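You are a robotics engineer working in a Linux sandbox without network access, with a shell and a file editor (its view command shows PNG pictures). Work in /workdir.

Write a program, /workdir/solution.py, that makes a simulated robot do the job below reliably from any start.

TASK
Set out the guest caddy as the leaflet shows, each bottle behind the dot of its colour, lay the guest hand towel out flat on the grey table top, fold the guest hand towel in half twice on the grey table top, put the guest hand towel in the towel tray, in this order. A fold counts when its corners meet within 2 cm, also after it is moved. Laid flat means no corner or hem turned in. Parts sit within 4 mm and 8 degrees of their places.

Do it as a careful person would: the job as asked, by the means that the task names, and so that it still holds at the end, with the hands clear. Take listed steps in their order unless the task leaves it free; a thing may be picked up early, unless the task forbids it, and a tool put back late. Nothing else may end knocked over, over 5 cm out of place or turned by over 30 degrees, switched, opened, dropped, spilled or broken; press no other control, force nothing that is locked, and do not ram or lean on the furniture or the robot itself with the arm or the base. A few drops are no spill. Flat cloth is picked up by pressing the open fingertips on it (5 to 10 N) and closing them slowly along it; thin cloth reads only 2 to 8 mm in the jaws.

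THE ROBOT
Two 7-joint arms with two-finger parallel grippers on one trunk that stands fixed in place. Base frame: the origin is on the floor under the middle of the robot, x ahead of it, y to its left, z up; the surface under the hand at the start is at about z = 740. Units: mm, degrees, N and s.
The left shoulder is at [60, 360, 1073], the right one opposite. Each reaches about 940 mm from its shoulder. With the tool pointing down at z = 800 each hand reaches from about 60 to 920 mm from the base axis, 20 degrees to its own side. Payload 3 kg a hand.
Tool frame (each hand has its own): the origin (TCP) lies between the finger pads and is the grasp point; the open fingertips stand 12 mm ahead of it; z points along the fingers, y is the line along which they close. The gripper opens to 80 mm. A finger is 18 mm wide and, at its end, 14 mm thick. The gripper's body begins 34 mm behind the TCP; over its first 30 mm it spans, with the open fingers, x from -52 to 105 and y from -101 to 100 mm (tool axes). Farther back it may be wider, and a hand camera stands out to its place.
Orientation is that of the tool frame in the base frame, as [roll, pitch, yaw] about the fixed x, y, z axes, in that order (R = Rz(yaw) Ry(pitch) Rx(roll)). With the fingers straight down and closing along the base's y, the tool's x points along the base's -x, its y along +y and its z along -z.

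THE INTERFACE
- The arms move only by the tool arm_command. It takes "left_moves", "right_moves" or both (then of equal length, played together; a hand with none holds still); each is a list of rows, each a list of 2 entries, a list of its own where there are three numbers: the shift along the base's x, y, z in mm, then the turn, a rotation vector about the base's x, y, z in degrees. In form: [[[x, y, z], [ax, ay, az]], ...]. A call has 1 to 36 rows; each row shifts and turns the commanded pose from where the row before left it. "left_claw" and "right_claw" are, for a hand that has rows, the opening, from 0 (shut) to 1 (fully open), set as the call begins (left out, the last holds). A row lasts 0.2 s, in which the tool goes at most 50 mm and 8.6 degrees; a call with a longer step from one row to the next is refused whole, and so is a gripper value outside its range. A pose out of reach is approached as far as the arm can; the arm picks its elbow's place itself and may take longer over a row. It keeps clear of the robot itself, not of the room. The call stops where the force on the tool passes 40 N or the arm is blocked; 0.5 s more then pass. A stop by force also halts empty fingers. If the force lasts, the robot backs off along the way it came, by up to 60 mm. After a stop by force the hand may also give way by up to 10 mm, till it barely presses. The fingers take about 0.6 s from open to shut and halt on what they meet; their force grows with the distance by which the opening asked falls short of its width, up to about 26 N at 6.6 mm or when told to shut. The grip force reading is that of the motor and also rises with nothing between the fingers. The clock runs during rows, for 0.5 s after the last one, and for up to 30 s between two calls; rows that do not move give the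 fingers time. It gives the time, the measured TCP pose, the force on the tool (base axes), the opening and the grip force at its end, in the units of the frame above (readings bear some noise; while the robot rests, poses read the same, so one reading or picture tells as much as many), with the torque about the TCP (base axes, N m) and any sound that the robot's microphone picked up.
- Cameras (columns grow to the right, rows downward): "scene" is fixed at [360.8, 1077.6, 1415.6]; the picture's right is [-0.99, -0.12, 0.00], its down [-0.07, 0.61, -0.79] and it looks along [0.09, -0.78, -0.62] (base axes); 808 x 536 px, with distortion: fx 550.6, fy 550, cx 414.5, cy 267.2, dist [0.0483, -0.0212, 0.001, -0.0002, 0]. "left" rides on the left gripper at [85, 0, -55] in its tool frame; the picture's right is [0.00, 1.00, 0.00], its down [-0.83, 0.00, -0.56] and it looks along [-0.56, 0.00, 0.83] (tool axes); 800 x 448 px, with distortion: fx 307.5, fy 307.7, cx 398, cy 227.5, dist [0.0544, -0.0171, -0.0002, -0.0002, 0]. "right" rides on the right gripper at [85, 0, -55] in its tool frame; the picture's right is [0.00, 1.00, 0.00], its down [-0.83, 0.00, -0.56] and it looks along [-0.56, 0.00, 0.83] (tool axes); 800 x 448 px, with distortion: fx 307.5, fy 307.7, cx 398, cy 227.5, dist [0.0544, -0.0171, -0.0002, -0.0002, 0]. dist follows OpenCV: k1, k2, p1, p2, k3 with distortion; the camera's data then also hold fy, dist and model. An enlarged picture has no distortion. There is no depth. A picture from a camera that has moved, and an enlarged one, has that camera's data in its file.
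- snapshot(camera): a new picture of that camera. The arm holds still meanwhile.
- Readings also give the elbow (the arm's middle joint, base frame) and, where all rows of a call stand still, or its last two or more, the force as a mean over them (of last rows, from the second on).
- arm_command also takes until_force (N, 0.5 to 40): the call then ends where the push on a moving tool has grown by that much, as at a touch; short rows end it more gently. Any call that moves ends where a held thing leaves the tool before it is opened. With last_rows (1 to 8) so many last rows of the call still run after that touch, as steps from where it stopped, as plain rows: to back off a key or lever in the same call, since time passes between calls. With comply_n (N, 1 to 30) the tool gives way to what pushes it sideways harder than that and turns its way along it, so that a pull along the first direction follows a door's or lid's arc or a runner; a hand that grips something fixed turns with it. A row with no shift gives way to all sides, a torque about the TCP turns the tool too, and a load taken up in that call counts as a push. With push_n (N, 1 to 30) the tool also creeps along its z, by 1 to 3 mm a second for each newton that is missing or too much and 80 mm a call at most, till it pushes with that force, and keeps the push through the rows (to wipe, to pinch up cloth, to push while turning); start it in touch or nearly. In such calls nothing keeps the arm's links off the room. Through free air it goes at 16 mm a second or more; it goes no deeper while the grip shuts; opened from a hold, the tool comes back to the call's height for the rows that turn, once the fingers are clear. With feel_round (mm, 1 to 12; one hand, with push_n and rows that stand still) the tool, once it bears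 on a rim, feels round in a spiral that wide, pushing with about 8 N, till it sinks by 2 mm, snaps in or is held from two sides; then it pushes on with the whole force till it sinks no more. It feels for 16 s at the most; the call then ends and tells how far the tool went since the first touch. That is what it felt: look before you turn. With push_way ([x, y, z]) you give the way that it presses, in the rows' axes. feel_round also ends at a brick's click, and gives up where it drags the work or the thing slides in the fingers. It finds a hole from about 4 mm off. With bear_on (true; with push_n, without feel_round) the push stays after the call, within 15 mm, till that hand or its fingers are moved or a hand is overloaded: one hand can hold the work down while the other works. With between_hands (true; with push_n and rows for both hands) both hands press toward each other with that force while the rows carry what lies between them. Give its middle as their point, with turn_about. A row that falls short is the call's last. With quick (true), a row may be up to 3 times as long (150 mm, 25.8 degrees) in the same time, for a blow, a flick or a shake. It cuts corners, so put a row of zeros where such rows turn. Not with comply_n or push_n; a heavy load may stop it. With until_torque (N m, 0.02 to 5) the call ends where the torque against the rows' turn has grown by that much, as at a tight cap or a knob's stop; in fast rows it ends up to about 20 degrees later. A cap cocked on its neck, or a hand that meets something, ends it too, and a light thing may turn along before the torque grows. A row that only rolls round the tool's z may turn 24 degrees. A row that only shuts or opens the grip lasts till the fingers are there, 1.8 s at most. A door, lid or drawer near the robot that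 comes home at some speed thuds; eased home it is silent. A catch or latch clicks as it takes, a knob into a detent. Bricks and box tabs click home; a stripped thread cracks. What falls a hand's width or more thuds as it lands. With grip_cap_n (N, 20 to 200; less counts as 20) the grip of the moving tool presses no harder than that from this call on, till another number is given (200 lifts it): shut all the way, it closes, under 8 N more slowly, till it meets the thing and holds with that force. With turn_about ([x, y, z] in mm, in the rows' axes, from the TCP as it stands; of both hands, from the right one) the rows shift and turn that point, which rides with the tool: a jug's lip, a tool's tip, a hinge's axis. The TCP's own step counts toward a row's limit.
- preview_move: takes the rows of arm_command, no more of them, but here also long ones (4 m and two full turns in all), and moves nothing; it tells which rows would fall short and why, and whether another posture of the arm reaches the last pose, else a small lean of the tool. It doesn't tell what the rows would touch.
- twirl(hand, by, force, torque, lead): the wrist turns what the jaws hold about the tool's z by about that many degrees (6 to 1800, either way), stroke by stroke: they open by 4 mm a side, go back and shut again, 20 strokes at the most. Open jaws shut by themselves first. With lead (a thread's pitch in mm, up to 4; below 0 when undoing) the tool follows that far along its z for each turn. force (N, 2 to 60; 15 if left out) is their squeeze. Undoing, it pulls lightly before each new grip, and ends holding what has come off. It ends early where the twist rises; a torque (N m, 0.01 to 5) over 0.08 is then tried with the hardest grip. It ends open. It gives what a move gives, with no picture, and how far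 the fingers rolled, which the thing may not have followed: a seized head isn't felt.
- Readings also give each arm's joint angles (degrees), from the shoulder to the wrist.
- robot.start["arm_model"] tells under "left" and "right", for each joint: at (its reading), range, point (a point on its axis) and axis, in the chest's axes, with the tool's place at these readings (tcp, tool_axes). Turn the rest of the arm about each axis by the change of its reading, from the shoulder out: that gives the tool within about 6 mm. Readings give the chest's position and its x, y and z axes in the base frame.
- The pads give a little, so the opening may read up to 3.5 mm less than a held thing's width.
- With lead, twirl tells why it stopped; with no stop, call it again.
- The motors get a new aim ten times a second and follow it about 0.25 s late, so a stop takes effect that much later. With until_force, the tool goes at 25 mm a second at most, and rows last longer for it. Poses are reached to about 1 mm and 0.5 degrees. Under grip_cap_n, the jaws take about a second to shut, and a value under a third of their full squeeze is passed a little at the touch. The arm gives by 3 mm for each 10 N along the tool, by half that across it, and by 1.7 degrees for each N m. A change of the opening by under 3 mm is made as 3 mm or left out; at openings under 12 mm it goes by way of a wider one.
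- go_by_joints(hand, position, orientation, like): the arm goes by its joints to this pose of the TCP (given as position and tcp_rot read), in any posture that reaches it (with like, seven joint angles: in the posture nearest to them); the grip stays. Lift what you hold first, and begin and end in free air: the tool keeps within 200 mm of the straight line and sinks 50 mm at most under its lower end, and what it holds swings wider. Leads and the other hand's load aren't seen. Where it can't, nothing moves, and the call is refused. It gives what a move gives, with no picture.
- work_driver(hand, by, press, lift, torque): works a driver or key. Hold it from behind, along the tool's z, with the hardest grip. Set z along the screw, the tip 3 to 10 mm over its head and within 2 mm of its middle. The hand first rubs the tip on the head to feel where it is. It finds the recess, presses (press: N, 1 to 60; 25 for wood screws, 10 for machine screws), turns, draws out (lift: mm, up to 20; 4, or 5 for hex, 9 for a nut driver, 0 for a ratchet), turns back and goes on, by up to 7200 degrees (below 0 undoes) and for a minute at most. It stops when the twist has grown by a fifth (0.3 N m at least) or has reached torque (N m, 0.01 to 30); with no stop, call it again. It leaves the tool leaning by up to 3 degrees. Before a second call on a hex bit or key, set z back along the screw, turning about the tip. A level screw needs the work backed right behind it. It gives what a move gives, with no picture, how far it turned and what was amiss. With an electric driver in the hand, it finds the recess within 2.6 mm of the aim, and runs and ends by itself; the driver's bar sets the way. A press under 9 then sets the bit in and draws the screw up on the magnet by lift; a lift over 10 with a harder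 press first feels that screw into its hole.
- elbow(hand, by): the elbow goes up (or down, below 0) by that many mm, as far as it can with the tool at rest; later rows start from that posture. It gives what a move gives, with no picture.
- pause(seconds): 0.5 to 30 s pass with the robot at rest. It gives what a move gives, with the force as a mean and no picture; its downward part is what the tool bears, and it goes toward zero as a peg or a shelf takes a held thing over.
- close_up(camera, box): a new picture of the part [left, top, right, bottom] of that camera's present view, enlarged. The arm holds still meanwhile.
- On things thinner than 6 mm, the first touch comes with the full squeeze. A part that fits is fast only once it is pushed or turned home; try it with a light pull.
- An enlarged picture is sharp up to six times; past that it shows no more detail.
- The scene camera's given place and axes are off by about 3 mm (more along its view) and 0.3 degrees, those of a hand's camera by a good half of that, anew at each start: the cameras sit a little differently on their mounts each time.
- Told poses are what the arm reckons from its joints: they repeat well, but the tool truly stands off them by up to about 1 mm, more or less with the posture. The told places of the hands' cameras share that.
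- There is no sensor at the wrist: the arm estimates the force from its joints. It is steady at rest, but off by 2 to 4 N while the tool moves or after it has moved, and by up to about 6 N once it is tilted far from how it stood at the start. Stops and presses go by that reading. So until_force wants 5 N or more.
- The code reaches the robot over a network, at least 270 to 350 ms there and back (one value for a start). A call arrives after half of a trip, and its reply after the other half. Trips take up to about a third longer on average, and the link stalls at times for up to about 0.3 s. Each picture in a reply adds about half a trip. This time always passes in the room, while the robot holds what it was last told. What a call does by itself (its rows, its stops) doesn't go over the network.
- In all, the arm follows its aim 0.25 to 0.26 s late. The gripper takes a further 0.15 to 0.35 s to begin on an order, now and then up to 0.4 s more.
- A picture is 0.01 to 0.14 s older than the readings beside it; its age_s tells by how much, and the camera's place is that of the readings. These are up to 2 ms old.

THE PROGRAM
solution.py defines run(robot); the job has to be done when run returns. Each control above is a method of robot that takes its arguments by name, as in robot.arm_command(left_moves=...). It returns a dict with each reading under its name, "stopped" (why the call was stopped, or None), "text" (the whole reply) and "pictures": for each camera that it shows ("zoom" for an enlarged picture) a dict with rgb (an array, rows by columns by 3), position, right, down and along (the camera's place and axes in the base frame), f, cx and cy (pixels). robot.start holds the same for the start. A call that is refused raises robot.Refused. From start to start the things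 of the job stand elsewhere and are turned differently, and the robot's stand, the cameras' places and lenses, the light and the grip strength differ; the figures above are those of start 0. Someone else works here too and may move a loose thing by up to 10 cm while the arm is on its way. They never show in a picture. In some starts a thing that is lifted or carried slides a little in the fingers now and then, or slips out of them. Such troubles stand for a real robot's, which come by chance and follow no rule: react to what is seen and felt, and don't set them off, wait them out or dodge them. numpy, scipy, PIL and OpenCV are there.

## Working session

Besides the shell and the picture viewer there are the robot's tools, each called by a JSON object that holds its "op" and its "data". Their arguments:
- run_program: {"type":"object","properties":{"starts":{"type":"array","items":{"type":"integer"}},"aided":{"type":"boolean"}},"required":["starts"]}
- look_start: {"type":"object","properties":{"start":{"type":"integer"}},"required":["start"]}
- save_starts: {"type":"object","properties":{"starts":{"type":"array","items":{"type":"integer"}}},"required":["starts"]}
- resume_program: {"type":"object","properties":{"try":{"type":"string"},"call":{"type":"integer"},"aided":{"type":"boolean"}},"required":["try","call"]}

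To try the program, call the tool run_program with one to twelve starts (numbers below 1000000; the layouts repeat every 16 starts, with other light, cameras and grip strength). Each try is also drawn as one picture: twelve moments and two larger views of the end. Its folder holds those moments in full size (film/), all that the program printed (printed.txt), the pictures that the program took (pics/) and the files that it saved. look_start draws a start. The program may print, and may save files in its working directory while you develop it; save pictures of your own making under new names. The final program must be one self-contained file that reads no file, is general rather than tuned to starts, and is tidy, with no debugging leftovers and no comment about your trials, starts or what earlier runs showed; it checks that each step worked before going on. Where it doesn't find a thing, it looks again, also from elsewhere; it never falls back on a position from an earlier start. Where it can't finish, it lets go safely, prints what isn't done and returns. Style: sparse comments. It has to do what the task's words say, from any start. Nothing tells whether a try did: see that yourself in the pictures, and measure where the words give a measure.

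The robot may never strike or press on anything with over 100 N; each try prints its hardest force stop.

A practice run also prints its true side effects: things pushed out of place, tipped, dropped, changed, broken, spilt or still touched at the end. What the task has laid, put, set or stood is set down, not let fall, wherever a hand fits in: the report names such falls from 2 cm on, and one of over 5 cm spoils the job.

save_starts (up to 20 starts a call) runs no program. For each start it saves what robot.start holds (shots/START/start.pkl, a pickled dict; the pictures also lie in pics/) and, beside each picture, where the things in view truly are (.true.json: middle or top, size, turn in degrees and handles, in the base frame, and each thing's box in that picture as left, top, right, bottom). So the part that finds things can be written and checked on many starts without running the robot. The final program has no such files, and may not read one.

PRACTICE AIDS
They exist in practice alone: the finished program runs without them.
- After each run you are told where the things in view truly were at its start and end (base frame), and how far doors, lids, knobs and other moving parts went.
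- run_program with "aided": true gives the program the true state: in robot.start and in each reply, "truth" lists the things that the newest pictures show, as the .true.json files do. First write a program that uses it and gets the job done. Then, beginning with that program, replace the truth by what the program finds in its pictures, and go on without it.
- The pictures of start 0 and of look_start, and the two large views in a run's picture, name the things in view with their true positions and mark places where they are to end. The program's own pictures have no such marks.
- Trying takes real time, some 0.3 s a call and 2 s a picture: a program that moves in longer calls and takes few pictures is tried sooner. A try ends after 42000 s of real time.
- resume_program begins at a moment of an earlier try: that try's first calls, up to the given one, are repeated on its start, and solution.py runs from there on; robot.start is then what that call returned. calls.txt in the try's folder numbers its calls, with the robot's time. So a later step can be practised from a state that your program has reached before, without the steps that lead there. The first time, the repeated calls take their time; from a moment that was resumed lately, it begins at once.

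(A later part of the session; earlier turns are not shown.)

```bash
cd /workdir; cat dev/c1.py
```

```text
import random
def leaflet_blocks(mid,yaw):
    u=way(yaw); return [Block(mid+u*(k*12),TABLE+min(265,(k*24+24)/0.545),(97-k*12,210),yaw) for k in range(6)]
def caddy_blocks(F):
    yaw=heading(F[:,0]); c=lambda u,v:carry(F,(u,v,0))
    return [Block(c(0,0),746,(67,125),yaw),Block(c(32,0),774,(35,125),yaw),Block(c(-36.6,66.3),753,(30,47),yaw)]
def grip(z,pitch,x=0): return rigid(turn(y=pitch)@DOWNWARD,(x,0,z))
ROUND=range(0,360,15)
class Part:
    def __init__(s,name,spot,floor,half,radius,height,width,gap,grips,turns):
        s.__dict__.update(locals()); s.frame=None
    def blocks(s,F=None):
        F=s.frame if F is None else F
        if F[2,2]>.7: return [Block(F[:3,3],F[2,3]+s.height,s.half,heading(F[:,0]),s.radius)]
        return [Block(carry(F,(0,0,s.height/2)),F[2,3]+s.radius+8,(s.height/2-s.radius,0),heading(F[:,2]),s.radius)]
def plan(arms,p,goal,blocks,hands=HANDS[::-1]):
    opts=[]
    for h in hands:
        for G,extra in p.grips:
            ends=[]
            for F,gap in((p.frame,p.gap),(goal,p.width+8)):
                c=[]
                for a in p.turns:
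                    q=pose_of(h,F@rigid(turn(z=a),(0,0,0))@G); cost=strain(h,q)+strain(h,moved(q,z=90))
                    if cost<math.inf: cost+=crowding(q,gap,blocks,p.blocks(F))+0.05*norm(q[4:])
                    if cost<math.inf: c.append((cost,q))
                ends.append(c)
            y0=arms.pose(h)[3]
            opts+=sorted([(extra+c1+c2+.03*abs(q1[3]-q2[3])+.02*abs(q1[3]-y0)+60*(h=='left'),h,G,q1,q2) for c1,q1 in ends[0] for c2,q2 in ends[1]],key=lambda o:o[0])[:3]
    for cost,h,G,q1,q2 in sorted(opts,key=lambda o:o[0])[:10]:
        if h=='left': park(arms,'right')
        path=arms.route(h,arms.pose(h),q1,900)+arms.route(h,q1,q2,950)
        if arms.can_follow({h:path}):
            log('PLAN',p.name,h,round(cost,1),q1,q2); return h,G,q1,q2
    log('NOPLAN',p.name,len(opts))
def park(arms,h):
    q=vec(330,SIDE[h]*680,1080,SIDE[h]*10,0,0)
    if norm((arms.pose(h)-q)[:3])>30: arms.travel(h,q,950)
def campose(h,target,dist,yaw,pitch,off=8):
    q=vec(0,0,0,yaw,-pitch*way(yaw)); R=axes(q); a=math.radians(34-off)
    q[:3]=target-R@(CAMERA_AT+dist*vec(-math.sin(a),0,math.cos(a))); return q
def run(robot):
    robot=Spy(robot); arms=Arms(robot); T=robot.truth; random.seed()
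    snap=lambda h:robot.snapshot(camera=h)
    tb=T['grey table top']['top']; C=upright(vec(tb[0]-46,tb[1]-360))
    arms.follow({'left':[vec(330,680,1080,10,0,0)],'right':[campose('right',vec(C[0,3]-130,C[1,3],TABLE),450,0,22,8)]}); snap('right'); snap('left')
    C=upright(T['guest caddy']['centre']); log('caddy',T['guest caddy'],T.get('caddy leaflet'))
    lf=T['caddy leaflet']; fixed=caddy_blocks(C)+leaflet_blocks(vec(lf['centre'][:2]),lf['yaw']+90)
    for yaw,pitch in((-60,20),(20,24),(110,20)):
        q=campose('right',carry(C,(20,0,34)),240,yaw,pitch,10); log('calib',q,strain('right',q),crowding(q,80,fixed,room=30))
        if strain('right',q)+crowding(q,80,fixed)<math.inf: arms.move('right',q,q); snap('right')
    s=random.choice([120,150]); log('brush grip',s)
    P=lambda z:[(grip(z,t),abs(t)*.4) for t in(0,-12,12,-24,24,-36,36)]
    parts=[Part('guest shampoo bottle',(36.5,98),6,(0,0),15,92,30,52,P(68),ROUND),Part('guest conditioner bottle',(36.5,54),6,(0,0),15,92,30,52,P(68),ROUND),Part('guest lotion bottle',(36.5,10),6,(0,0),15,92,30,52,P(68),ROUND),
      Part('guest beaker',(30,-46),6,(0,0),26,85,52,74,P(72),ROUND),
      Part('guest toothbrush',(36.2,-102.5),6,(0,0),6,168,12,32,[(rigid(turn(z=90)@turn(y=90-t)@turn(z=180)@DOWNWARD@turn(z=180)@turn(z=0),(0,1,s)),abs(t-15)*.4) for t in(0,5,10,15,20,25)],[0]),
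      Part('guest soap dish',(-36.6,66.3),6,(19,36),6,16,4,24,[(rigid(turn(x=0)@turn(y=t)@DOWNWARD,(0,40.5,8.5+9*abs(math.sin(math.radians(t)))))@rigid(np.eye(3),(0,0,-12)),abs(t)*.6) for t in(0,-10,10,-20,20,-30,30)],[0,180]),
      Part('guest soap',(-36.6,66.3),9,(14,29),4,22,66,80,[(rigid(turn(y=t)@DOWNWARD,(0,0,14+9*abs(math.sin(math.radians(t)))))@rigid(np.eye(3),(0,0,-12)),abs(t)*.6) for t in(0,-10,10,-20,20,-30,30)],[0,180])]
    parts[4].grips=[(rigid(turn(x=-(90-t))@turn(z=90)@DOWNWARD,(0,1,s)),abs(t-15)*.4) for t in(0,5,10,15,20,25)]
    def see(p):
        t=T.get(p.name)
        if not t: return
        if 'brush' in p.name and t['tilt']>45:
            e=vec(way(t['yaw']-90),0); p.frame=rigid(np.c_[np.cross((0,0,1),e),(0,0,1),e],vec(t['centre'][:2],757)-84*e)
        else: p.frame=upright(t['centre'],t['foot_top_z'][0],t['yaw']+90)
    for p in parts: see(p)
    r=T['toothbrush rest']; fixed.append(Block(r['centre'],758,(40,16),r['yaw']))
    for p in parts:
        if p.frame is None: log('unseen',p.name); continue
        goal=C@upright(vec(p.spot),p.floor)
        blocks=fixed+[b for o in parts if o is not p and o.frame is not None for b in o.blocks()]
        pl=plan(arms,p,goal,blocks)
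        if not pl: continue
        h,G,q1,q2=pl
        if h=='right': park(arms,'left')
        arms.travel(h,moved(q1,z=70),gap=80); snap(h); F0=p.frame; see(p)
        if norm(F0[:3,3]-p.frame[:3,3])>2:
            log('MOVED',F0[:3,3],p.frame[:3,3]); pl=plan(arms,p,goal,blocks,[h])
            if not pl: continue
            h,G,q1,q2=pl; arms.travel(h,moved(q1,z=70),gap=80)
        arms.hold([h],1,gap=p.gap); arms.move(h,moved(q1,z=20),q1,step=25); arms.settle(h,q1)
        arms.hold([h],1,gap=0,grip_cap_n=20); log(' grip',robot.t,arms.gap(h),arms.now[h+'_grip_force'],arms.pose(h)-q1)
        over=moved(q2,z=34 if p.spot[0]>0 else 20)
        arms.move(h,moved(q1,z=25),step=12)
        arms.travel(h,over,max(q1[2],q2[2])+110,step=40); arms.settle(h,over); snap(h); t=T[p.name]; log(' over',robot.t,arms.gap(h),arms.pose(h)-over,vec(t['centre'][:2])-goal[:2,3],t['foot_top_z'],t['tilt'],t['yaw'])
        off=way(random.uniform(0,360))*random.choice([0,0,1.5,3]) if p.spot[0]>0 else vec(0,0); q2=moved(q2,off); over=moved(over,off)
        arms.move(h,over,*[moved(over,z=-k) for k in(3,6,9,12)],moved(q2,z=4),moved(q2,z=1),moved(q2,z=-2),until_force=6,step=5)
        log(' down',robot.t,'off',off,arms.pose(h)-q2,arms.now[h+'_contact_force'])
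        if arms.pose(h)[2]-q2[2]>5:
            arms.hold([h],2,push_n=8,feel_round=5,push_way=[0,0,-1]); log(' feel',robot.t,arms.pose(h)-q2,arms.now[h+'_contact_force'],arms.now['text'][:300].replace('\n',' | '))
        arms.hold([h],1,gap=p.width+10); q=arms.pose(h)
        if 'brush' in p.name:
            q[:3]-=30*axes(q)[:,2]; arms.move(h,q,moved(q,z=50),step=25)
        else: arms.move(h,moved(q,z=80),step=25)
        arms.hold([h],1,gap=80); snap(h); t=T[p.name]; log(' END',robot.t,p.name,vec(t['centre'][:2])-goal[:2,3],t['foot_top_z'],t['tilt'],t['yaw'],'caddy',T['guest caddy']['centre'],T['guest caddy']['yaw']); see(p)
        if h=='left': park(arms,'left')
    arms.travel('right',campose('right',vec(C[0,3]-10,C[1,3],TABLE),330,0,22,8),950); snap('right')
```

```bash
cd /workdir; cat dev/lib2.py; cat dev/tw.py; cat dev/e8.py; cat dev/e9.py
```

```text
import math, time, pickle, random
import numpy as np
import cv2
from scipy.spatial.transform import Rotation as Rot
A=lambda *v: np.array(v[0] if len(v)==1 else v,float)
CAMP=A(85,0,-55)
Z=[[0,0,0],[0,0,0]]
FLIP=np.diag([-1.,1,-1])
BOTH=('left','right')
def tilt(l): return Rot.from_rotvec([l[1],-l[0],0],degrees=True).as_matrix()
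def frame(p): return tilt(p[4:6])@Rot.from_euler('z',p[3],degrees=True).as_matrix()@FLIP
def wrap(a,mid=0,span=360): return (a-mid+span/2)%span-span/2+mid
def unit(v): return v/max(np.linalg.norm(v),1e-9)
def heading(v): return math.degrees(math.atan2(v[1],v[0]))
def dirv(a): return A(math.cos(math.radians(a)),math.sin(math.radians(a)))
def P(xy,z,yaw=0,lean=(0,0)): return A(xy[0],xy[1],z,yaw,*lean)
def up(p,dz): return p+A(0,0,dz,0,0,0)
def shift(p,v): return p+np.r_[v,np.zeros(6-len(v))]
def tipat(xy,z,yaw=0,lean=(0,0)):
    p=P(xy,z,yaw,lean); p[:3]-=12*frame(p)[:,2]; return p
def campose(xy,z,yaw=0,pitch=34):
    p=P(xy,z,yaw,-pitch*dirv(yaw)); p[:3]-=frame(p)@CAMP; return p
SH={'left':A(60,360,1073),'right':A(60,-360,1073)}
def stretch(h,p):
    z=frame(p)[:,2]; d=SH[h]-(p[:3]-207*z); a=d@z
    return math.hypot(a,math.sqrt(d@d-a*a)-88)
def goodyaw(h,xy,yaw,span=360):
    az=heading(A(xy[:2])-SH[h][:2]); return wrap(yaw,az+(45 if h=='right' else -45),span)
def reach(h,xy,z,yaw,way=None,lean=(0,0),lo=235,hi=680):
    if way is None: way=unit(A(xy[:2])-SH[h][:2])
    for a in sorted(range(-45,75,3),key=abs):
        p=tipat(xy,z,yaw,A(lean)+a*way)
        if lo<stretch(h,p)<hi: return p
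    print('UNREACHABLE',h,xy,z); return tipat(xy,z,yaw,lean)
STD={'stopped','text','t','truth','pictures','chest position','chest axes'}
class Bot:
    def __init__(s,robot):
        s.r=robot; s.last=robot.start; s.yaw={'left':0,'right':0}; s.truth=robot.start.get('truth'); s.t0=time.time()
    def pose(s,h):
        R=Rot.from_euler('xyz',s.last[h+'_tcp_rot'],degrees=True).as_matrix(); z=R[:,2]
        l=unit(z[:2])*math.degrees(math.atan2(math.hypot(*z[:2]),-z[2])); M=tilt(l).T@R@FLIP
        return np.r_[s.last[h+'_position'],wrap(heading(M[:,0]),s.yaw[h]),l]
    def cmd(s,**k):
        s.last=l=s.r.arm_command(**k)
        if l['stopped']: print('  STOP',l['t'],l['stopped'][:150])
        for a in l:
            if a not in STD and not a.startswith(('left_','right_')) and 'joints allow' not in a and 'stop' not in a: print('  NOTE',l['t'],a,l[a])
        return l
    def rows(s,ways,step=45,turn=8,n=1):
        cur={h:s.pose(h) for h in ways}; out={h:[] for h in ways}; yaws={h:[] for h in ways}
        for i in range(len(next(iter(ways.values())))):
            m=n
            for h in ways:
                d=ways[h][i]-cur[h]; m=max(m,math.ceil(np.linalg.norm(d[:3])/step),math.ceil((abs(d[3])+math.hypot(*d[4:]))/turn))
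            for h in ways:
                q=np.linspace(cur[h],ways[h][i],m+1)
                for a,b in zip(q,q[1:]):
                    out[h].append([(b-a)[:3].tolist(),Rot.from_matrix(frame(b)@frame(a).T).as_rotvec(degrees=True).tolist()]); yaws[h].append(b[3])
                cur[h]=ways[h][i]
        return out,yaws
    def go(s,ways,step=45,turn=8,claw=None,n=1,**k):
        ways={h:(w if isinstance(w,list) else [w]) for h,w in ways.items()}
        rows,yaws=s.rows(ways,step,turn,n); N=len(next(iter(rows.values())))
        for i in range(0,N,36):
            a={h+'_moves':r[i:i+36] for h,r in rows.items()}
            if claw is not None: a.update({h+'_claw':claw/80 for h in ways})
            s.cmd(**a,**k)
            for h in ways: s.yaw[h]=yaws[h][i:i+36][-1]
            if s.last['stopped']: break
        err=max(np.linalg.norm(s.pose(h)[:3]-w[-1][:3]) for h,w in ways.items())
        if err>8 and not k: print('  SHORT',s.last['t'],round(err),{h:(s.pose(h).round(),w[-1].round(),s.last[h+'_joint angles']) for h,w in ways.items()})
        return err<8
    def move(s,h,*w,**k): return s.go({h:list(w)},**k)
    def preview(s,ways):
        ways={h:(w if isinstance(w,list) else [w]) for h,w in ways.items()}
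        rows,_=s.rows(ways,step=400,turn=45)
        return s.r.preview_move(**{h+'_moves':r for h,r in rows.items()})['text']
    def still(s,hs,n=1,gap=None,**k):
        if isinstance(hs,str): hs=[hs]
        a={}
        for h in hs:
            a[h+'_moves']=[Z]*n
            if gap is not None: a[h+'_claw']=gap/80
        return s.cmd(**a,**k)
    def snap(s,c):
        r=s.r.snapshot(camera=c); s.truth=r.get('truth'); return r['pictures'][c]
    def zoom(s,c,box):
        r=s.r.close_up(camera=c,box=[int(v) for v in box]); s.truth=r.get('truth'); return r['pictures']['zoom']
    def thing(s,name,src=None):
        for t in (src or s.truth or []):
            if t['name']==name and 'centre' in t: return t
    def show(s,h,tag=''):
        l=s.last; print(tag,h,l['t'],s.pose(h).round(1).tolist(),'F',l[h+'_contact_force'],'gap',l[h+'_finger_gap'],l[h+'_grip_force'])
    def tw(s,tag):
        t=s.thing('guest hand towel'); print(tag,round(time.time()-s.t0),s.last['t'],t and (np.int32(t['own_corners']).tolist(),t['lies_open'],t['top_z'])); return t
def layout(robot):
    t=[t for t in robot.start['truth'] if t['name']=='guest hand towel'][0]['centre']
    return int(np.argmin([np.hypot(t[0]-x,t[1]-y) for x,y in [(465,258),(665,56),(534,-11),(467,102),(595,-6),(586,-165),(559,25),(560,168),(535,144),(541,-4),(576,-14),(600,-21),(524,149),(417,142),(445,213),(552,33)]]))
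def print(*a):
    with open('log.txt','a') as f: f.write(' '.join(map(str,a))+'\n')
np.set_printoptions(suppress=True,precision=1,linewidth=200)
SG={'left':1,'right':-1}
def path(*ps): return {h:[p[h] for p in ps] for h in ps[0]}
def press(b,ps,gaps,force=10,rows=6):
    hs=list(ps)
    b.cmd(**{h+'_moves':[Z] for h in hs},**{h+'_claw':gaps[h]/80 for h in hs}) if len(set(gaps.values()))>1 else None
    b.go({h:[up(p,45),up(p,10),p] for h,p in ps.items()},claw=None if len(set(gaps.values()))>1 else gaps[hs[0]])
    b.still(hs,4,push_n=force); z=[(float(b.pose(h)[2].round(1)),b.last[h+'_contact_force']) for h in hs]
    b.still(hs,rows,gap=0,push_n=force,grip_cap_n=20)
    g=[b.last[h+'_finger_gap'] for h in hs]
    print('  PRESS',b.last['t'],z,[(float(b.pose(h)[2].round(1)),b.last[h+'_contact_force']) for h in hs],'->',g,[b.last[h+'_grip_force'] for h in hs])
    return min(g)>1
def pinch(b,pts,gap=80,inset=18,force=10,z0=747):
    ps={h:reach(h,A(c[:2])+dirv(bis)*inset,z0,goodyaw(h,c,bis),dirv(bis)) for h,(c,bis) in pts.items()}
    return press(b,ps,{h:gap for h in ps},force),ps
def bisect(C,i): return heading(unit(C[i-1]-C[i])+unit(C[(i+1)%4]-C[i]))
class Tow:
    def __init__(s,robot):
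        s.L=layout(robot); random.seed(); s.b=Bot(robot); s.tab=[t for t in robot.start['truth'] if t['name']=='grey table top'][0]['top']
        s.yc={9:20,6:15,11:-25,1:60,0:250,7:125,10:40,15:60,14:190,12:170}[s.L]; s.x0=max(s.tab[0]-340+45,370)
        s.look=campose((s.x0+100,s.yc),1170,0,22)
    def view(s,tag):
        b=s.b; b.go({'left':[up(b.pose('left'),50),s.look],'right':[up(b.pose('right'),50),P((450,s.yc-330),1000,45)]},claw=80); s.pic=b.snap('left'); return b.tw(tag)
    def drag(s):
        b,x0,yc=s.b,s.x0,s.yc
        t=b.tw('start'); m=A(t['centre'][:2]); C=A(t['own_corners'])[:,:2]
        b.go({'left':P((420,560),1050),'right':P((500,yc-100),950)})
        ok,p=pinch(b,{'right':(C[3],heading(m-C[3]))},40,20,6,751); p=p['right']
        q=P((x0+40,yc-150),762,45)
        b.move('right',up(p,60),(p+q)/2+A(60,0,130,0,0,0),up(q,60)+A(30,40,0,0,0,0),q,step=30)
        b.still('right',2,gap=50); b.move('right',up(q,80),step=30)
        return s.view('dragged')
    def hem(s,cs,u,d=30,roll=0,side=14,z=748,apart=0):
        b=s.b; g=d+16; (h1,c1),(h2,c2)=cs.items(); v=unit(c1-c2); ps={}
        for h,c,k in((h1,c1,1),(h2,c2,-1)):
            xy=c-v*k*side+u*(d-g/2); ps[h]=reach(h,xy,z,goodyaw(h,xy,heading(-v*k)),v,u*roll-v*k*apart)
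        b.go({h:up(p,100) for h,p in ps.items()})
        return press(b,ps,{h:g for h in ps},6),ps
    def lay(s,t):
        b,x0,yc=s.b,s.x0,s.yc
        C=A(t['own_corners'])[:,:2]; v=unit(C[2]-C[3]); u=A(v[1],-v[0])
        ok,ps=s.hem({'left':C[2],'right':C[3]},u)
        if not ok:
            b.still(BOTH,2,gap=50); return s.view('nopinch')
        def pair(x,z,w): return {h:reach(h,(x,yc+SG[h]*w),z,-SG[h]*90,A(1,0)) for h in BOTH}
        b.go({h:up(b.pose(h),60) for h in SH},step=30)
        xs=x0+445; w=132
        b.go(path(pair(x0+150,1020,122),pair(xs-150,1170,w),pair(xs,1170,w)),step=35); b.still(BOTH,4)
        b.go(path(pair(xs-45,1135,w),pair(xs-115,1085,w),pair(x0+180,925,w),pair(x0+45,785,w),pair(x0+12,750,w)),step=25)
        b.still(BOTH,3,gap=50)
        b.go({h:up(b.pose(h),100) for h in SH},step=25)
        return s.view('laid')
    def fold1(s,t,xf):
        b=s.b; C=A(t['own_corners'])[:,:2]; v=unit(C[2]-C[3]); u=A(v[1],-v[0])
        ok,ps=s.hem({'left':C[2],'right':C[3]},u)
        if not ok: return
        w=np.linalg.norm((ps['left']-ps['right'])[:2])/2-1
        def at(s_,z): return {h:reach(h,far+u*s_+v*w*SG[h],z,heading(u)-SG[h]*90,u) for h in BOTH}
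        far=(C[0]+C[1])/2; back=np.clip(far[0]-xf,0,170)
        b.go(path(at(-385,790),at(-385,760+back+15)),step=25)
        far=far-u*back
        b.go(path(at(-215,915)),step=25); b.snap('left'); b.snap('right'); t=b.tw('apex'); C=A(t['own_corners'])[:,:2]
        print('far pred',far); far=(C[0]+C[1])/2; v=unit(C[1]-C[0]); u=A(v[1],-v[0]); print('far',far,heading(u))
        b.go(path(at(-150,880),at(-60,800),at(-14,758)),step=25)
        b.still(BOTH,3,gap=50)
        b.go({h:up(b.pose(h),100) for h in SH},step=25)
        s.look=campose(far-u*150,1060,0,27)
        t=s.view('fold1'); C=A(t['own_corners'])[:,:2]
        print('ERR1','left',A((C[2]-C[1])@u,(C[2]-C[1])@v),'right',A((C[3]-C[0])@u,-(C[3]-C[0])@v))
        return t
    def cloud(s,z):
        pic=s.pic; rgb=pic['rgb'].astype(float)+5; m=np.median(rgb[:250].reshape(-1,3)[np.ptp(rgb[:250].reshape(-1,3),axis=1)<30],axis=0); rgb/=m
        M=((rgb[...,2]/rgb[...,1]>1.22)&(rgb[...,0]/rgb[...,1]>1.08)).astype(np.uint8); M=cv2.morphologyEx(M,cv2.MORPH_OPEN,np.ones((3,3)))
        c=max(cv2.findContours(M,cv2.RETR_EXTERNAL,cv2.CHAIN_APPROX_NONE)[0],key=cv2.contourArea).astype(float)
        n=cv2.undistortPoints(c,A([[pic['f'],0,pic['cx']],[0,pic['fy'],pic['cy']],[0,0,1]]),A(pic['dist'])).reshape(-1,2)
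        r=n[:,:1]*A(pic['right'])+n[:,1:]*A(pic['down'])+A(pic['along']); return (A(pic['position'])+r*((z-pic['position'][2])/r[:,2:]))[:,:2]
def survey(robot):
    b=Bot(robot); b.go({'left':P((480,300),1000,-60),'right':P((480,-300),1000,60)})
    for hf,hn in(BOTH,BOTH[::-1]):
      for ap in(0,12,22):
        print('far',hf,'apart',ap)
        for xn in(330,390,450,510):
            out=[]
            for yc in(-165,-80,0,80,160,220):
                def at(y,z): return {hf:tipat((xn+172,y),z,-180*SG[hf],(-ap,0)),hn:tipat((xn,y),z,0,(ap,0))}
                p0=at(yc,900); p0[hf][1]+=200*SG[hf]; p0[hn][1]+=100*SG[hn]
                tx=b.preview(path(p0,at(yc,900),at(yc-140,748),at(yc,880),at(yc+140,748)))
                out.append('ok' if 'every row' in tx else ('meet' if 'meet' in tx else 'str' if 'stretched' in tx else 'oth')+'/'.join(__import__('re').findall(r'short by (\d+)',tx)))
                with open('prev.txt','a') as f: f.write(f'{hf} {ap} {xn} {yc} {tx}\n')
            print(xn,out)
def run(robot):
    if layout(robot)==13: return survey(robot)
    T=Tow(robot); b=T.b; tray=b.thing('towel tray'); t=T.drag()
    for k in range(3):
        t=T.lay(t); C=A(t['own_corners'])[:,:2]
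        if t['lies_open']>.93 and min(np.linalg.norm(C[0]-C[2]),np.linalg.norm(C[1]-C[3]))>480: break
        if not 240<np.linalg.norm(C[2]-C[3])<310: return
    t=T.fold1(t,T.x0+230)
    if not t: return
    C=A(t['own_corners'])[:,:2]
    if max(np.linalg.norm(C[2]-C[1]),np.linalg.norm(C[3]-C[0]))>25: return
    W=T.cloud(748); v=unit(C[1]-C[0]); u=A(v[1],-v[0]); Q={}
    for a in(1,-1):
        for c in(1,-1): Q[a,c]=W[np.argmax(W@(a*u+c*v))]
    print('quad',Q)
    hf,hn=BOTH if T.yc<100 else BOTH[::-1]; sg=1; dv=-sg*v
    d=random.choice([28,38]); roll=random.choice([5,13]); print('FOLD2',d,roll)
    b.go({hf:P(Q[1,sg]+(60,150*SG[hf]),950,-120*SG[hf]),hn:P(Q[-1,sg]+(0,100*SG[hn]),950,0)})
    ok,ps=T.hem({hf:Q[1,sg],hn:Q[-1,sg]},dv,d,roll,15,754,15)
    def at(s,z,f):
        return {h:tipat(Q[k,-sg]+dv*s-u*k*15,z,ps[h][3],-u*k*15+dv*roll*(1-f)) for h,k in((hf,1),(hn,-1))}
    b.go(path(at(-270,800,.2),at(-165,870,.6)),step=25); b.snap(hf); b.snap(hn); b.tw('apex2'); b.show(hf); b.show(hn)
    b.go(path(at(-110,850,.8),at(-50,805,1),at(-12,772,1)),step=25); b.snap(hf); b.snap(hn); b.tw('down2')
    b.still(BOTH,3,gap=50)
    b.go({h:up(b.pose(h),100) for h in SH},step=25)
    b.go({h:shift(b.pose(h),(0,120*SG[h],50)) for h in SH})
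    t=T.view('fold2'); C=A(t['own_corners'])[:,:2]; print('ERR2',(C-C.mean(0)).round().tolist())
    W=T.cloud(752); sp=(W@v).max(); mu=(np.percentile(W@u,97)+np.percentile(W@u,3))/2; print('size',np.ptp(W@u),np.ptp(W@v))
    d=random.choice([36,52]); roll=random.choice([10,20]); g=d+22; h='left'; print('TRAY',d,roll)
    p=tipat(u*mu+v*(sp-d+g/2),764,heading(u),-v*roll); b.move(h,up(p,100)); press(b,{h:p},{h:g},6,8)
    ya=wrap(tray['yaw'],0,180); ya=wrap(ya+90,0,180); tv=dirv(ya+90); c=A(tray['centre'][:2])
    b.move(h,shift(p,np.r_[-v*30,80]),shift(p,np.r_[-v*100,200]),step=25); b.snap(h); b.snap('scene'); b.tw('hang'); b.show(h)
    def at(s,z,r=0): return reach(h,c+tv*s,z,ya,dirv(ya),-tv*r)
    b.move(h,at(-85,960),step=30); b.still(h,3)
    b.move(h,at(-80,900),at(-40,865),at(40,795,roll/2),at(62,768,roll/2),step=20); b.snap(h); b.tw('in')
    b.still(h,3,gap=45); b.move(h,up(b.pose(h),100),step=25)
    b.move(h,campose(c-(60,0),1060,0,25),claw=80); b.snap(h); t=b.tw('end'); C=A(t['own_corners'])[:,:2]; print('ERR3',(C-C.mean(0)).round().tolist())
def lay_away(s,t):
    b,x0,yc=s.b,s.x0,s.yc
    C=A(t['own_corners'])[:,:2]; v=unit(C[2]-C[3]); u=A(v[1],-v[0])
    ok,ps=s.hem({'left':C[2],'right':C[3]},u)
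    if not ok:
        b.still(BOTH,2,gap=50); return s.view('nopinch')
    def pair(x,z,w): return {h:reach(h,(x,yc+SG[h]*w),z,-SG[h]*90,A(1,0)) for h in BOTH}
    b.go({h:up(b.pose(h),60) for h in SH},step=30)
    xs=x0-35; w=132
    b.go(path(pair(x0+90,1000,122),pair(x0+70,1170,w),pair(xs,1170,w)),step=35); b.still(BOTH,4)
    b.go(path(pair(xs+45,1135,w),pair(xs+115,1085,w),pair(x0+220,920,w),pair(x0+350,785,w),pair(x0+385,750,w)),step=25)
    b.still(BOTH,3,gap=50)
    b.go({h:up(b.pose(h),100) for h in SH},step=25)
    return s.view('laid')
def fold1(s,t,xf):
    b=s.b; C=A(t['own_corners'])[:,:2]; v=unit(C[1]-C[0]); u=A(v[1],-v[0])
    d=random.choice([24,30]); side=random.choice([14,20])
    ok,ps=s.hem({'left':C[1],'right':C[0]},u,d,0,side)
    if not ok: return
    w=150-side
    def at(s_,z): return {h:reach(h,far+u*s_+v*w*SG[h],z,heading(u)-SG[h]*90,u) for h in BOTH}
    far=(C[2]+C[3])/2; back=np.clip(far[0]-xf,0,220)
    b.go(path(at(-385,790),at(-385-back*.25,770+back*1.1)),step=25)
    far=far-u*back
    b.go(path(at(-230,905)),step=25); b.snap('left'); t=b.tw('apex'); C=A(t['own_corners'])[:,:2]
    print('far pred',far); far=(C[2]+C[3])/2; v=unit(C[2]-C[3]); u=A(v[1],-v[0]); print('far',far,heading(u))
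    b.go(path(at(-150,870),at(-60,795),at(-(d-8),757)),step=25); b.show('left'); b.snap('left'); b.snap('right')
    b.still(BOTH,3,gap=50); b.show('left')
    b.go({h:up(b.pose(h),100) for h in SH},step=25)
    s.look=campose(far-u*150,1060,0,27)
    t=s.view('fold1'); C=A(t['own_corners'])[:,:2]
    print('ERR1',d,side,'left',A((C[1]-C[2])@u,(C[1]-C[2])@v),'right',A((C[0]-C[3])@u,-(C[0]-C[3])@v),'moved',((C[2]+C[3])/2-far)@u)
    return t
def run(robot):
    T=Tow(robot); b=T.b
    b.move('right',shift(b.pose('right'),(0,-180,0))); b.show('right','lag'); b.still('right'); b.show('right','lag'); b.still('right'); b.show('right','lag')
    t=T.drag()
    for k in range(2):
        t=lay_away(T,t); C=A(t['own_corners'])[:,:2]
        if C[2,0]>C[1,0]: break
    if t['lies_open']<.9: return
    t=fold1(T,t,T.x0+225)
    if not t: return
    for k in range(6):
        C=A(t['own_corners']); E=[np.linalg.norm((C[1]-C[2])[:2]),np.linalg.norm((C[0]-C[3])[:2])]; C=C[:,:2]
        if min(E)>25: return
        v=unit(C[1]+C[2]-C[0]-C[3]); u=A(v[1],-v[0]); force=random.choice([6,12]); ps={}; gaps={}; V={}
        for h,i,j in(('left',1,2),('right',0,3)):
            d=random.choice([30,40,52]); m=random.choice([10,24]); roll=random.choice([0,3,7]); side=random.choice([14,24]); g=d+m
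            e=u*max(C[i]@u,C[j]@u)+v*SG[h]*(min(SG[h]*C[i]@v,SG[h]*C[j]@v)-side)
            ps[h]=tipat(e-u*(d-g/2),754,heading(u)-90*SG[h],-u*roll-v*SG[h]*12); gaps[h]=g; V[h]=(d,m,roll,side,force,round((C[i]-C[j])@u),round(SG[h]*(C[i]-C[j])@v))
        if k==0: b.go({h:up(p,100) for h,p in ps.items()})
        press(b,ps,gaps,force)
        b.go({h:[up(p,25),shift(p,np.r_[-u*25,65])] for h,p in ps.items()},step=25)
        b.snap('left'); b.snap('right'); t=b.tw('lifted'); Zs=A(t['own_corners'])[:,2]
        for h,i,j in(('left',1,2),('right',0,3)): print('TWO',h,*V[h],'gap',b.last[h+'_finger_gap'],'z',Zs[i],Zs[j])
        b.go({h:[shift(p,np.r_[-u*10,25]),up(p,4)] for h,p in ps.items()},step=25); b.still(BOTH,3,gap=56)
        b.go({h:up(p,110) for h,p in ps.items()},step=35); b.snap('left'); t=b.tw('back')
```

```bash
cd /workdir; cat dev/data.py dev/vz.py dev/t5.py dev/mont.py dev/layouts.py; ls runs | head -100; cat shots/0/pics/*right*.true.json | head -150
```

```text
import json,glob,cv2,numpy as np,re,os,pickle
def loadpic(f):
    p=json.load(open(f[:-4]+'.json')); p['rgb']=cv2.imread(f)[:,:,::-1].copy(); return p
def runpics(d,cam=''):
    fs=sorted(f for f in glob.glob(d+'/pics/*.png') if not os.path.basename(f).startswith('000')); ts=sorted(glob.glob(d+'/truth_*.json'))
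    return [(f,{t['name']:t for t in json.load(open(g)) if 'centre' in t or 'grey' in t['name']}) for f,g in zip(fs,ts) if cam in f] if len(fs)==len(ts) else print('mismatch',d,len(fs),len(ts))
def shot(s):
    st=pickle.load(open(f'/workdir/shots/{s}/start.pkl','rb')); T={}
    for f in glob.glob(f'/workdir/shots/{s}/pics/*.true.json'):
        for t in json.load(open(f))['things']:
            if 'centre' in t or 'grey' in t['name']: T[t['name']]=t
    return st,T
SHOTS=sorted(int(s) for s in os.listdir('/workdir/shots'))
import sys; sys.path.insert(0,'/workdir/dev')
from data import *
import time
np.set_printoptions(suppress=True,precision=2,linewidth=220)
for f in sorted(glob.glob('/workdir/src/[a-c]_*.py')): exec(open(f).read())
def draw(im,view,shape,frame,col=(0,0,255),k=1,o=(0,0)):
    _,px,_,_=shape.edges(view,frame)
    for p in px: cv2.circle(im,tuple(np.int32(((p-o+.5)*k-.5)*16).tolist()),12,col,-1,cv2.LINE_AA,4)
def crop(pic,view,items,size=400,margin=12):
    px=np.vstack([s.edges(view,F)[1] for s,F in items]+[view.pixels(items[0][1][None,:3,3]).clip(0,[800,448])]); c=(px.min(0)+px.max(0))/2; r=np.ptp(px,axis=0).max()/2+margin; k=size/2/r; o=c-r
    im=cv2.warpAffine(pic['rgb'][:,:,::-1].copy(),np.array([[k,0,(.5-o[0])*k-.5],[0,k,(.5-o[1])*k-.5]]),(size,size),flags=cv2.INTER_CUBIC)
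    for s,F in items: draw(im,view,s,F,k=k,o=o)
    return im
def sheet(ims,cols,f='/workdir/dev/a.png'):
    ims=list(ims)+[np.zeros_like(ims[0])]*(-len(ims)%cols); cv2.imwrite(f,np.vstack([np.hstack(ims[i:i+cols]) for i in range(0,len(ims),cols)]))
def label(im,t): cv2.putText(im,t,(4,16),0,0.5,(255,0,0),2); return im
def tool(st,h): return rigid(Rotation.from_euler('xyz',st[h+'_tcp_rot'],degrees=True).as_matrix(),st[h+'_position'])
exec(open('/workdir/dev/vz.py').read())
NAMES={'green bottle':'guest shampoo bottle','yellow bottle':'guest conditioner bottle','pink bottle':'guest lotion bottle','beaker':'guest beaker','toothbrush':'guest toothbrush','soap dish':'guest soap dish','soap':'guest soap'}
def truthframe(t):
    if 'brush' in t['name'] and t['tilt']>45:
        e=vec(way(t['yaw']-90),0); return rigid(lying(t['yaw']-90),vec(t['centre'][:2],757)-84*e)
    return upright(t['centre'],t['foot_top_z'][0],t['yaw']+90)
class R0:
    def __init__(s,st): s.start=st
def eyes_of(s): return Eyes(Arms(R0(shot(s)[0])))
def runviews(d,cam='right',gap=80):
    E=eyes_of(int(d.split('start')[1]))
    for f,T in runpics(d,cam):
        p=loadpic(f); h='left' if 'left' in f else 'right'; v=View(p,E.tint[h],E.shift[h]); v.pic=p; v.name=f[-30:].replace('/pics/',' ').replace('_right.png',''); v.T=T
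        v.tool=v.camera@np.linalg.inv(np.linalg.inv(E.arms.frame(h))@E.first[h].camera)
        if gap:
            for fg in np.split(fingers(gap),2): v.hide(carry(v.tool,fg))
        yield v
if __name__=='__main__':
  ims=[]
  for d in sorted(glob.glob('/workdir/runs/014*')):
    v=next(runviews(d)); E=eyes_of(int(d.split('start')[1])); t0=time.time(); out=[]; im=v.pic['rgb'][:,:,::-1].copy()
    spots=lattice((150,850),(-900,300),step=8)
    for w in(E.first['right'],v):
        r=search(CADDY,w,spots,TABLE,[turn(z=a) for a in range(-40,41,5)],on_table(10,4)); C=r[0][2]; out.append(f"caddy {r[0][0]:.2f}/{r[0][1]:.2f} {norm(C[:2,3]-v.T['guest caddy']['centre'][:2]):.1f}")
        r=search(LEAFLET,w,C[:2,3]+lattice((80,260),(-200,200),step=8),TABLE,[turn(z=a) for a in range(-16,17,2)],on_table(10,2)); t=v.T['caddy leaflet']
        out.append(f"leaf {r[0][0]:.2f}/{r[0][1]:.2f} {norm(r[0][2][:2,3]+96.5*way(t['yaw']+90)-t['centre'][:2]):.1f}" if r else 'leaf none')
    if r: draw(im,v,LEAFLET,r[0][2])
    r=search(TABLE_EDGE,v,lattice((120,C[0,3]-70),(C[1,3],C[1,3]),step=4),TABLE,[np.eye(3)],[slide((1,0,0),8),pivot((0,0,1),2)],0.15); out.append(f"edge {r[0][0]:.2f}/{r[0][1]:.2f} {r[0][2][0,3]-v.T['grey table top']['top'][0]+340:.1f}" if r else 'edge none')
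    print(v.name,*out,round(time.time()-t0,1),np.log(E.tint['right']/table_tint(v.pic))); out=[]
    for p in make_parts():
        t0=time.time(); z,rots=p.rests[0]; r=search(p.shape,v,lattice((150,C[0,3]+80),(-900,300),step=3 if p.name=='beaker' else 4),z,rots,p.freedoms(rots[0],8))
        if not r: out.append(p.name+' NONE'); continue
        draw(im,v,p.shape,r[0][2]); e=norm((r[0][2]-truthframe(v.T[NAMES[p.name]]))[:2,3]); alt=[f"({a[0]:.2f}/{a[1]:.2f})" for a in r[1:] if norm((a[2]-r[0][2])[:2,3])>5][:1]
        out.append(f"{p.name[:6]} {r[0][0]:.2f}/{r[0][1]:.2f} {e:.1f}{'!!' if e>5 else ''}{''.join(alt)}"+(f' {time.time()-t0:.0f}s' if time.time()-t0>1.5 else ''))
    print('   ',' | '.join(out)); ims.append(im)
  sheet(ims[:4],2)
import sys,cv2,numpy as np
out=sys.argv[1]; cols=int(sys.argv[2]); sc=float(sys.argv[3]); fs=sys.argv[4:]
ims=[cv2.imread(f) for f in fs]
h=max(i.shape[0] for i in ims); w=max(i.shape[1] for i in ims)
rows=(len(ims)+cols-1)//cols
M=np.zeros((rows*h,cols*w,3),np.uint8)
for k,i in enumerate(ims):
    i=i.copy(); cv2.putText(i,'/'.join(fs[k].split('/')[-3:])[-36:],(5,20),0,0.6,(0,0,255),2)
    M[k//cols*h:k//cols*h+i.shape[0],k%cols*w:k%cols*w+i.shape[1]]=i
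cv2.imwrite(out,cv2.resize(M,None,fx=sc,fy=sc,interpolation=cv2.INTER_AREA))
import json,glob,numpy as np,cv2,pickle
def things(s):
    T={}
    for f in glob.glob(f'/workdir/shots/{s}/pics/*.true.json'):
        for t in json.load(open(f))['things']:
            if t['name']=='towel tray' and 'top' in t: continue
            T[t['name']]=t
    tb=T['grey table top']['top']
    T.setdefault('guest caddy',dict(centre=[tb[0]-46,tb[1]-360,757],size=[250,134,34],yaw=-90))
    return T
def rect(c,sz,yaw):
    a=np.radians(yaw); u=np.array([np.cos(a),np.sin(a)]); v=np.array([-u[1],u[0]])
    return np.array([np.array(c[:2])+u*sz[0]/2*i+v*sz[1]/2*j for i,j in((1,1),(1,-1),(-1,-1),(-1,1))])
if __name__=='__main__':
    ims=[]
    for s in range(16):
        T=things(s); im=np.full((380,500,3),255,np.uint8)
        P=lambda p:np.int32(np.c_[250-np.array(p).reshape(-1,2)[:,1]/3.2,370-np.array(p).reshape(-1,2)[:,0]/3.2])
        for n,t in T.items():
            if 'towel' in n and 'hand' in n:
                cv2.polylines(im,[P(np.array(t['corners'])[:,:2])],True,(200,0,200))
                for k,c in enumerate(t['own_corners']): cv2.putText(im,str(k),tuple(map(int,P(c[:2])[0]+[-3,4])),0,0.4,(200,0,200))
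                continue
            c=t.get('centre',t.get('top')); sz=t['size']; yaw=t['yaw']
            if n=='guest toothbrush': sz=[12,168]
            cv2.polylines(im,[P(rect(c,sz,yaw))],True,(0,0,0))
        for y in(360,-360):
            c=tuple(map(int,P([60,y])[0])); cv2.circle(im,c,3,(255,0,0),-1); cv2.circle(im,c,int(320/3.2),(255,150,150)); cv2.circle(im,c,int(820/3.2),(255,150,150))
        cv2.putText(im,str(s),(5,20),0,0.7,(0,0,255),2); im[0]=im[:,0]=0; ims.append(im)
    cv2.imwrite('/workdir/dev/a.png',np.vstack([np.hstack(ims[i:i+4]) for i in range(0,16,4)]))
002_start7
003_start7
004_start7
005_start0
005_start3
006_start1
006_start10
006_start11
006_start13
006_start14
006_start3
006_start6
006_start7
006_start9
007_start11
007_start22
007_start25
007_start27
007_start38
007_start43
007_start54
007_start59
007_start6
007_start9
010_start10
010_start11
010_start22
010_start23
010_start25
010_start27
010_start38
010_start41
010_start54
010_start6
010_start7
010_start9
011_start0
011_start11
011_start16
011_start25
011_start27
011_start32
011_start41
011_start43
011_start57
011_start59
011_start75
011_start9
012_start1
012_start11
012_start13
012_start22
012_start25
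012_start27
012_start38
012_start41
012_start43
012_start57
012_start6
012_start9
013_start105
013_start121
013_start137
013_start153
013_start169
013_start185
013_start25
013_start41
013_start57
013_start73
013_start89
013_start9
014_start0
014_start1
014_start12
014_start13
014_start14
014_start15
014_start2
014_start3
014_start4
014_start5
014_start6
014_start9
015_start5
{"time_s": 0.0, "things": [{"name": "guest shampoo bottle", "centre": [392.0, -57.0, 786.0], "size": [30.0, 30.0, 92.0], "yaw": -105.0, "tilt": 0, "foot_top_z": [740.0, 832.0], "box": [368, 76, 400, 124]}, {"name": "guest conditioner bottle", "centre": [401.0, -124.0, 786.0], "size": [30.0, 30.0, 92.0], "yaw": -81.0, "tilt": 0, "foot_top_z": [740.0, 832.0], "box": [296, 85, 341, 134]}, {"name": "guest lotion bottle", "centre": [530.0, 4.0, 786.0], "size": [30.0, 30.0, 92.0], "yaw": 49.0, "tilt": 0, "foot_top_z": [740.0, 832.0], "box": [422, 190, 450, 245]}, {"name": "guest beaker", "centre": [419.0, -332.0, 783.0], "size": [52.0, 52.0, 85.0], "yaw": 76.0, "tilt": 0, "foot_top_z": [740.0, 825.0], "box": [52, 89, 172, 164]}, {"name": "guest soap dish", "centre": [416.0, -207.0, 748.0], "size": [84.0, 50.0, 16.0], "yaw": -90.0, "tilt": 0, "foot_top_z": [740.0, 756.0], "box": [208, 88, 297, 139]}, {"name": "guest soap", "centre": [389.0, 15.0, 751.0], "size": [66.0, 36.0, 22.0], "yaw": -128.0, "tilt": 0, "foot_top_z": [740.0, 762.0], "box": [420, 54, 484, 121]}, {"name": "guest toothbrush", "centre": [327.0, -206.0, 761.0], "size": [18.0, 12.0, 168.0], "yaw": -6.0, "tilt": 90, "foot_top_z": [751.0, 771.0], "box": [122, -3, 318, 37]}, {"name": "guest hand towel", "centre": [465.0, 258.0, 761.0], "corners": [[436.0, 146.0, 758.0], [581.0, 245.0, 743.0], [485.0, 374.0, 745.0], [307.0, 329.0, 744.0]], "top_z":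 809.0, "own_corners": [[486.0, 194.0, 743.0], [562.0, 260.0, 743.0], [552.0, 345.0, 743.0], [307.0, 329.0, 744.0]], "lies_open": 0.29, "box": [559, -3, 811, 236]}, {"name": "grey table top", "top": [638.0, 200.0, 740.0], "size": [1400.0, 680.0], "yaw": -90.0}, {"name": "towel tray", "top": [495.0, 592.0, 746.0], "size": [206.0, 276.0], "yaw": -86.0}, {"name": "toothbrush rest", "centre": [331.0, -182.0, 749.0], "size": [80.0, 32.0, 18.0], "yaw": -96.0, "tilt": 0, "foot_top_z": [740.0, 758.0], "box": [204, -3, 302, 48]}, {"name": "guest caddy", "centre": [592.0, -160.0, 757.0], "size": [250.0, 134.0, 34.0], "yaw": -90.0, "tilt": 0, "foot_top_z": [740.0, 774.0], "box": [219, 196, 405, 285]}, {"name": "towel tray", "centre": [495.0, 592.0, 757.0], "size": [220.0, 290.0, 35.0], "yaw": -86.0, "tilt": 0, "foot_top_z": [740.0, 775.0], "box": [752, 177, 811, 278]}]}
```

View /workdir/start0/pics/000_scene.png

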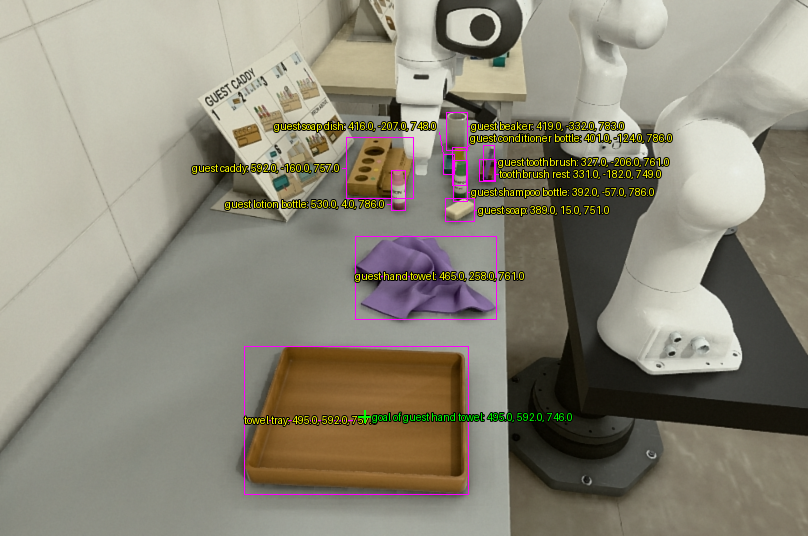

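```bash
cd /workdir; python dev/layouts.py; ls runs/014_start0/pics | head -60; python dev/mont.py dev/b.png 2 1.0 runs/014_start0/pics/001_right.png runs/014_start0/pics/002_left.png runs/014_start3/pics/001_right.png runs/014_start4/pics/001_right.png runs/014_start0/pics/000_right.png runs/014_start0/pics/000_left.png 2>&1 | tail -1
```

```text
000_left.json
000_left.png
000_right.json
000_right.png
000_scene.json
000_scene.png
002_right.json
002_right.png
003_left.json
003_left.png
006_right.json
006_right.png
008_right.json
008_right.png
011_right.json
011_right.png
014_right.json
014_right.png
028_right.json
028_right.png
034_right.json
034_right.png
038_right.json
038_right.png
053_right.json
053_right.png
059_right.json
059_right.png
063_right.json
063_right.png
078_right.json
078_right.png
084_right.json
084_right.png
088_right.json
088_right.png
103_right.json
103_right.png
109_right.json
109_right.png
112_right.json
112_right.png
124_right.json
124_right.png
131_right.json
131_right.png
133_right.json
133_right.png
AttributeError: 'NoneType' object has no attribute 'shape'
```

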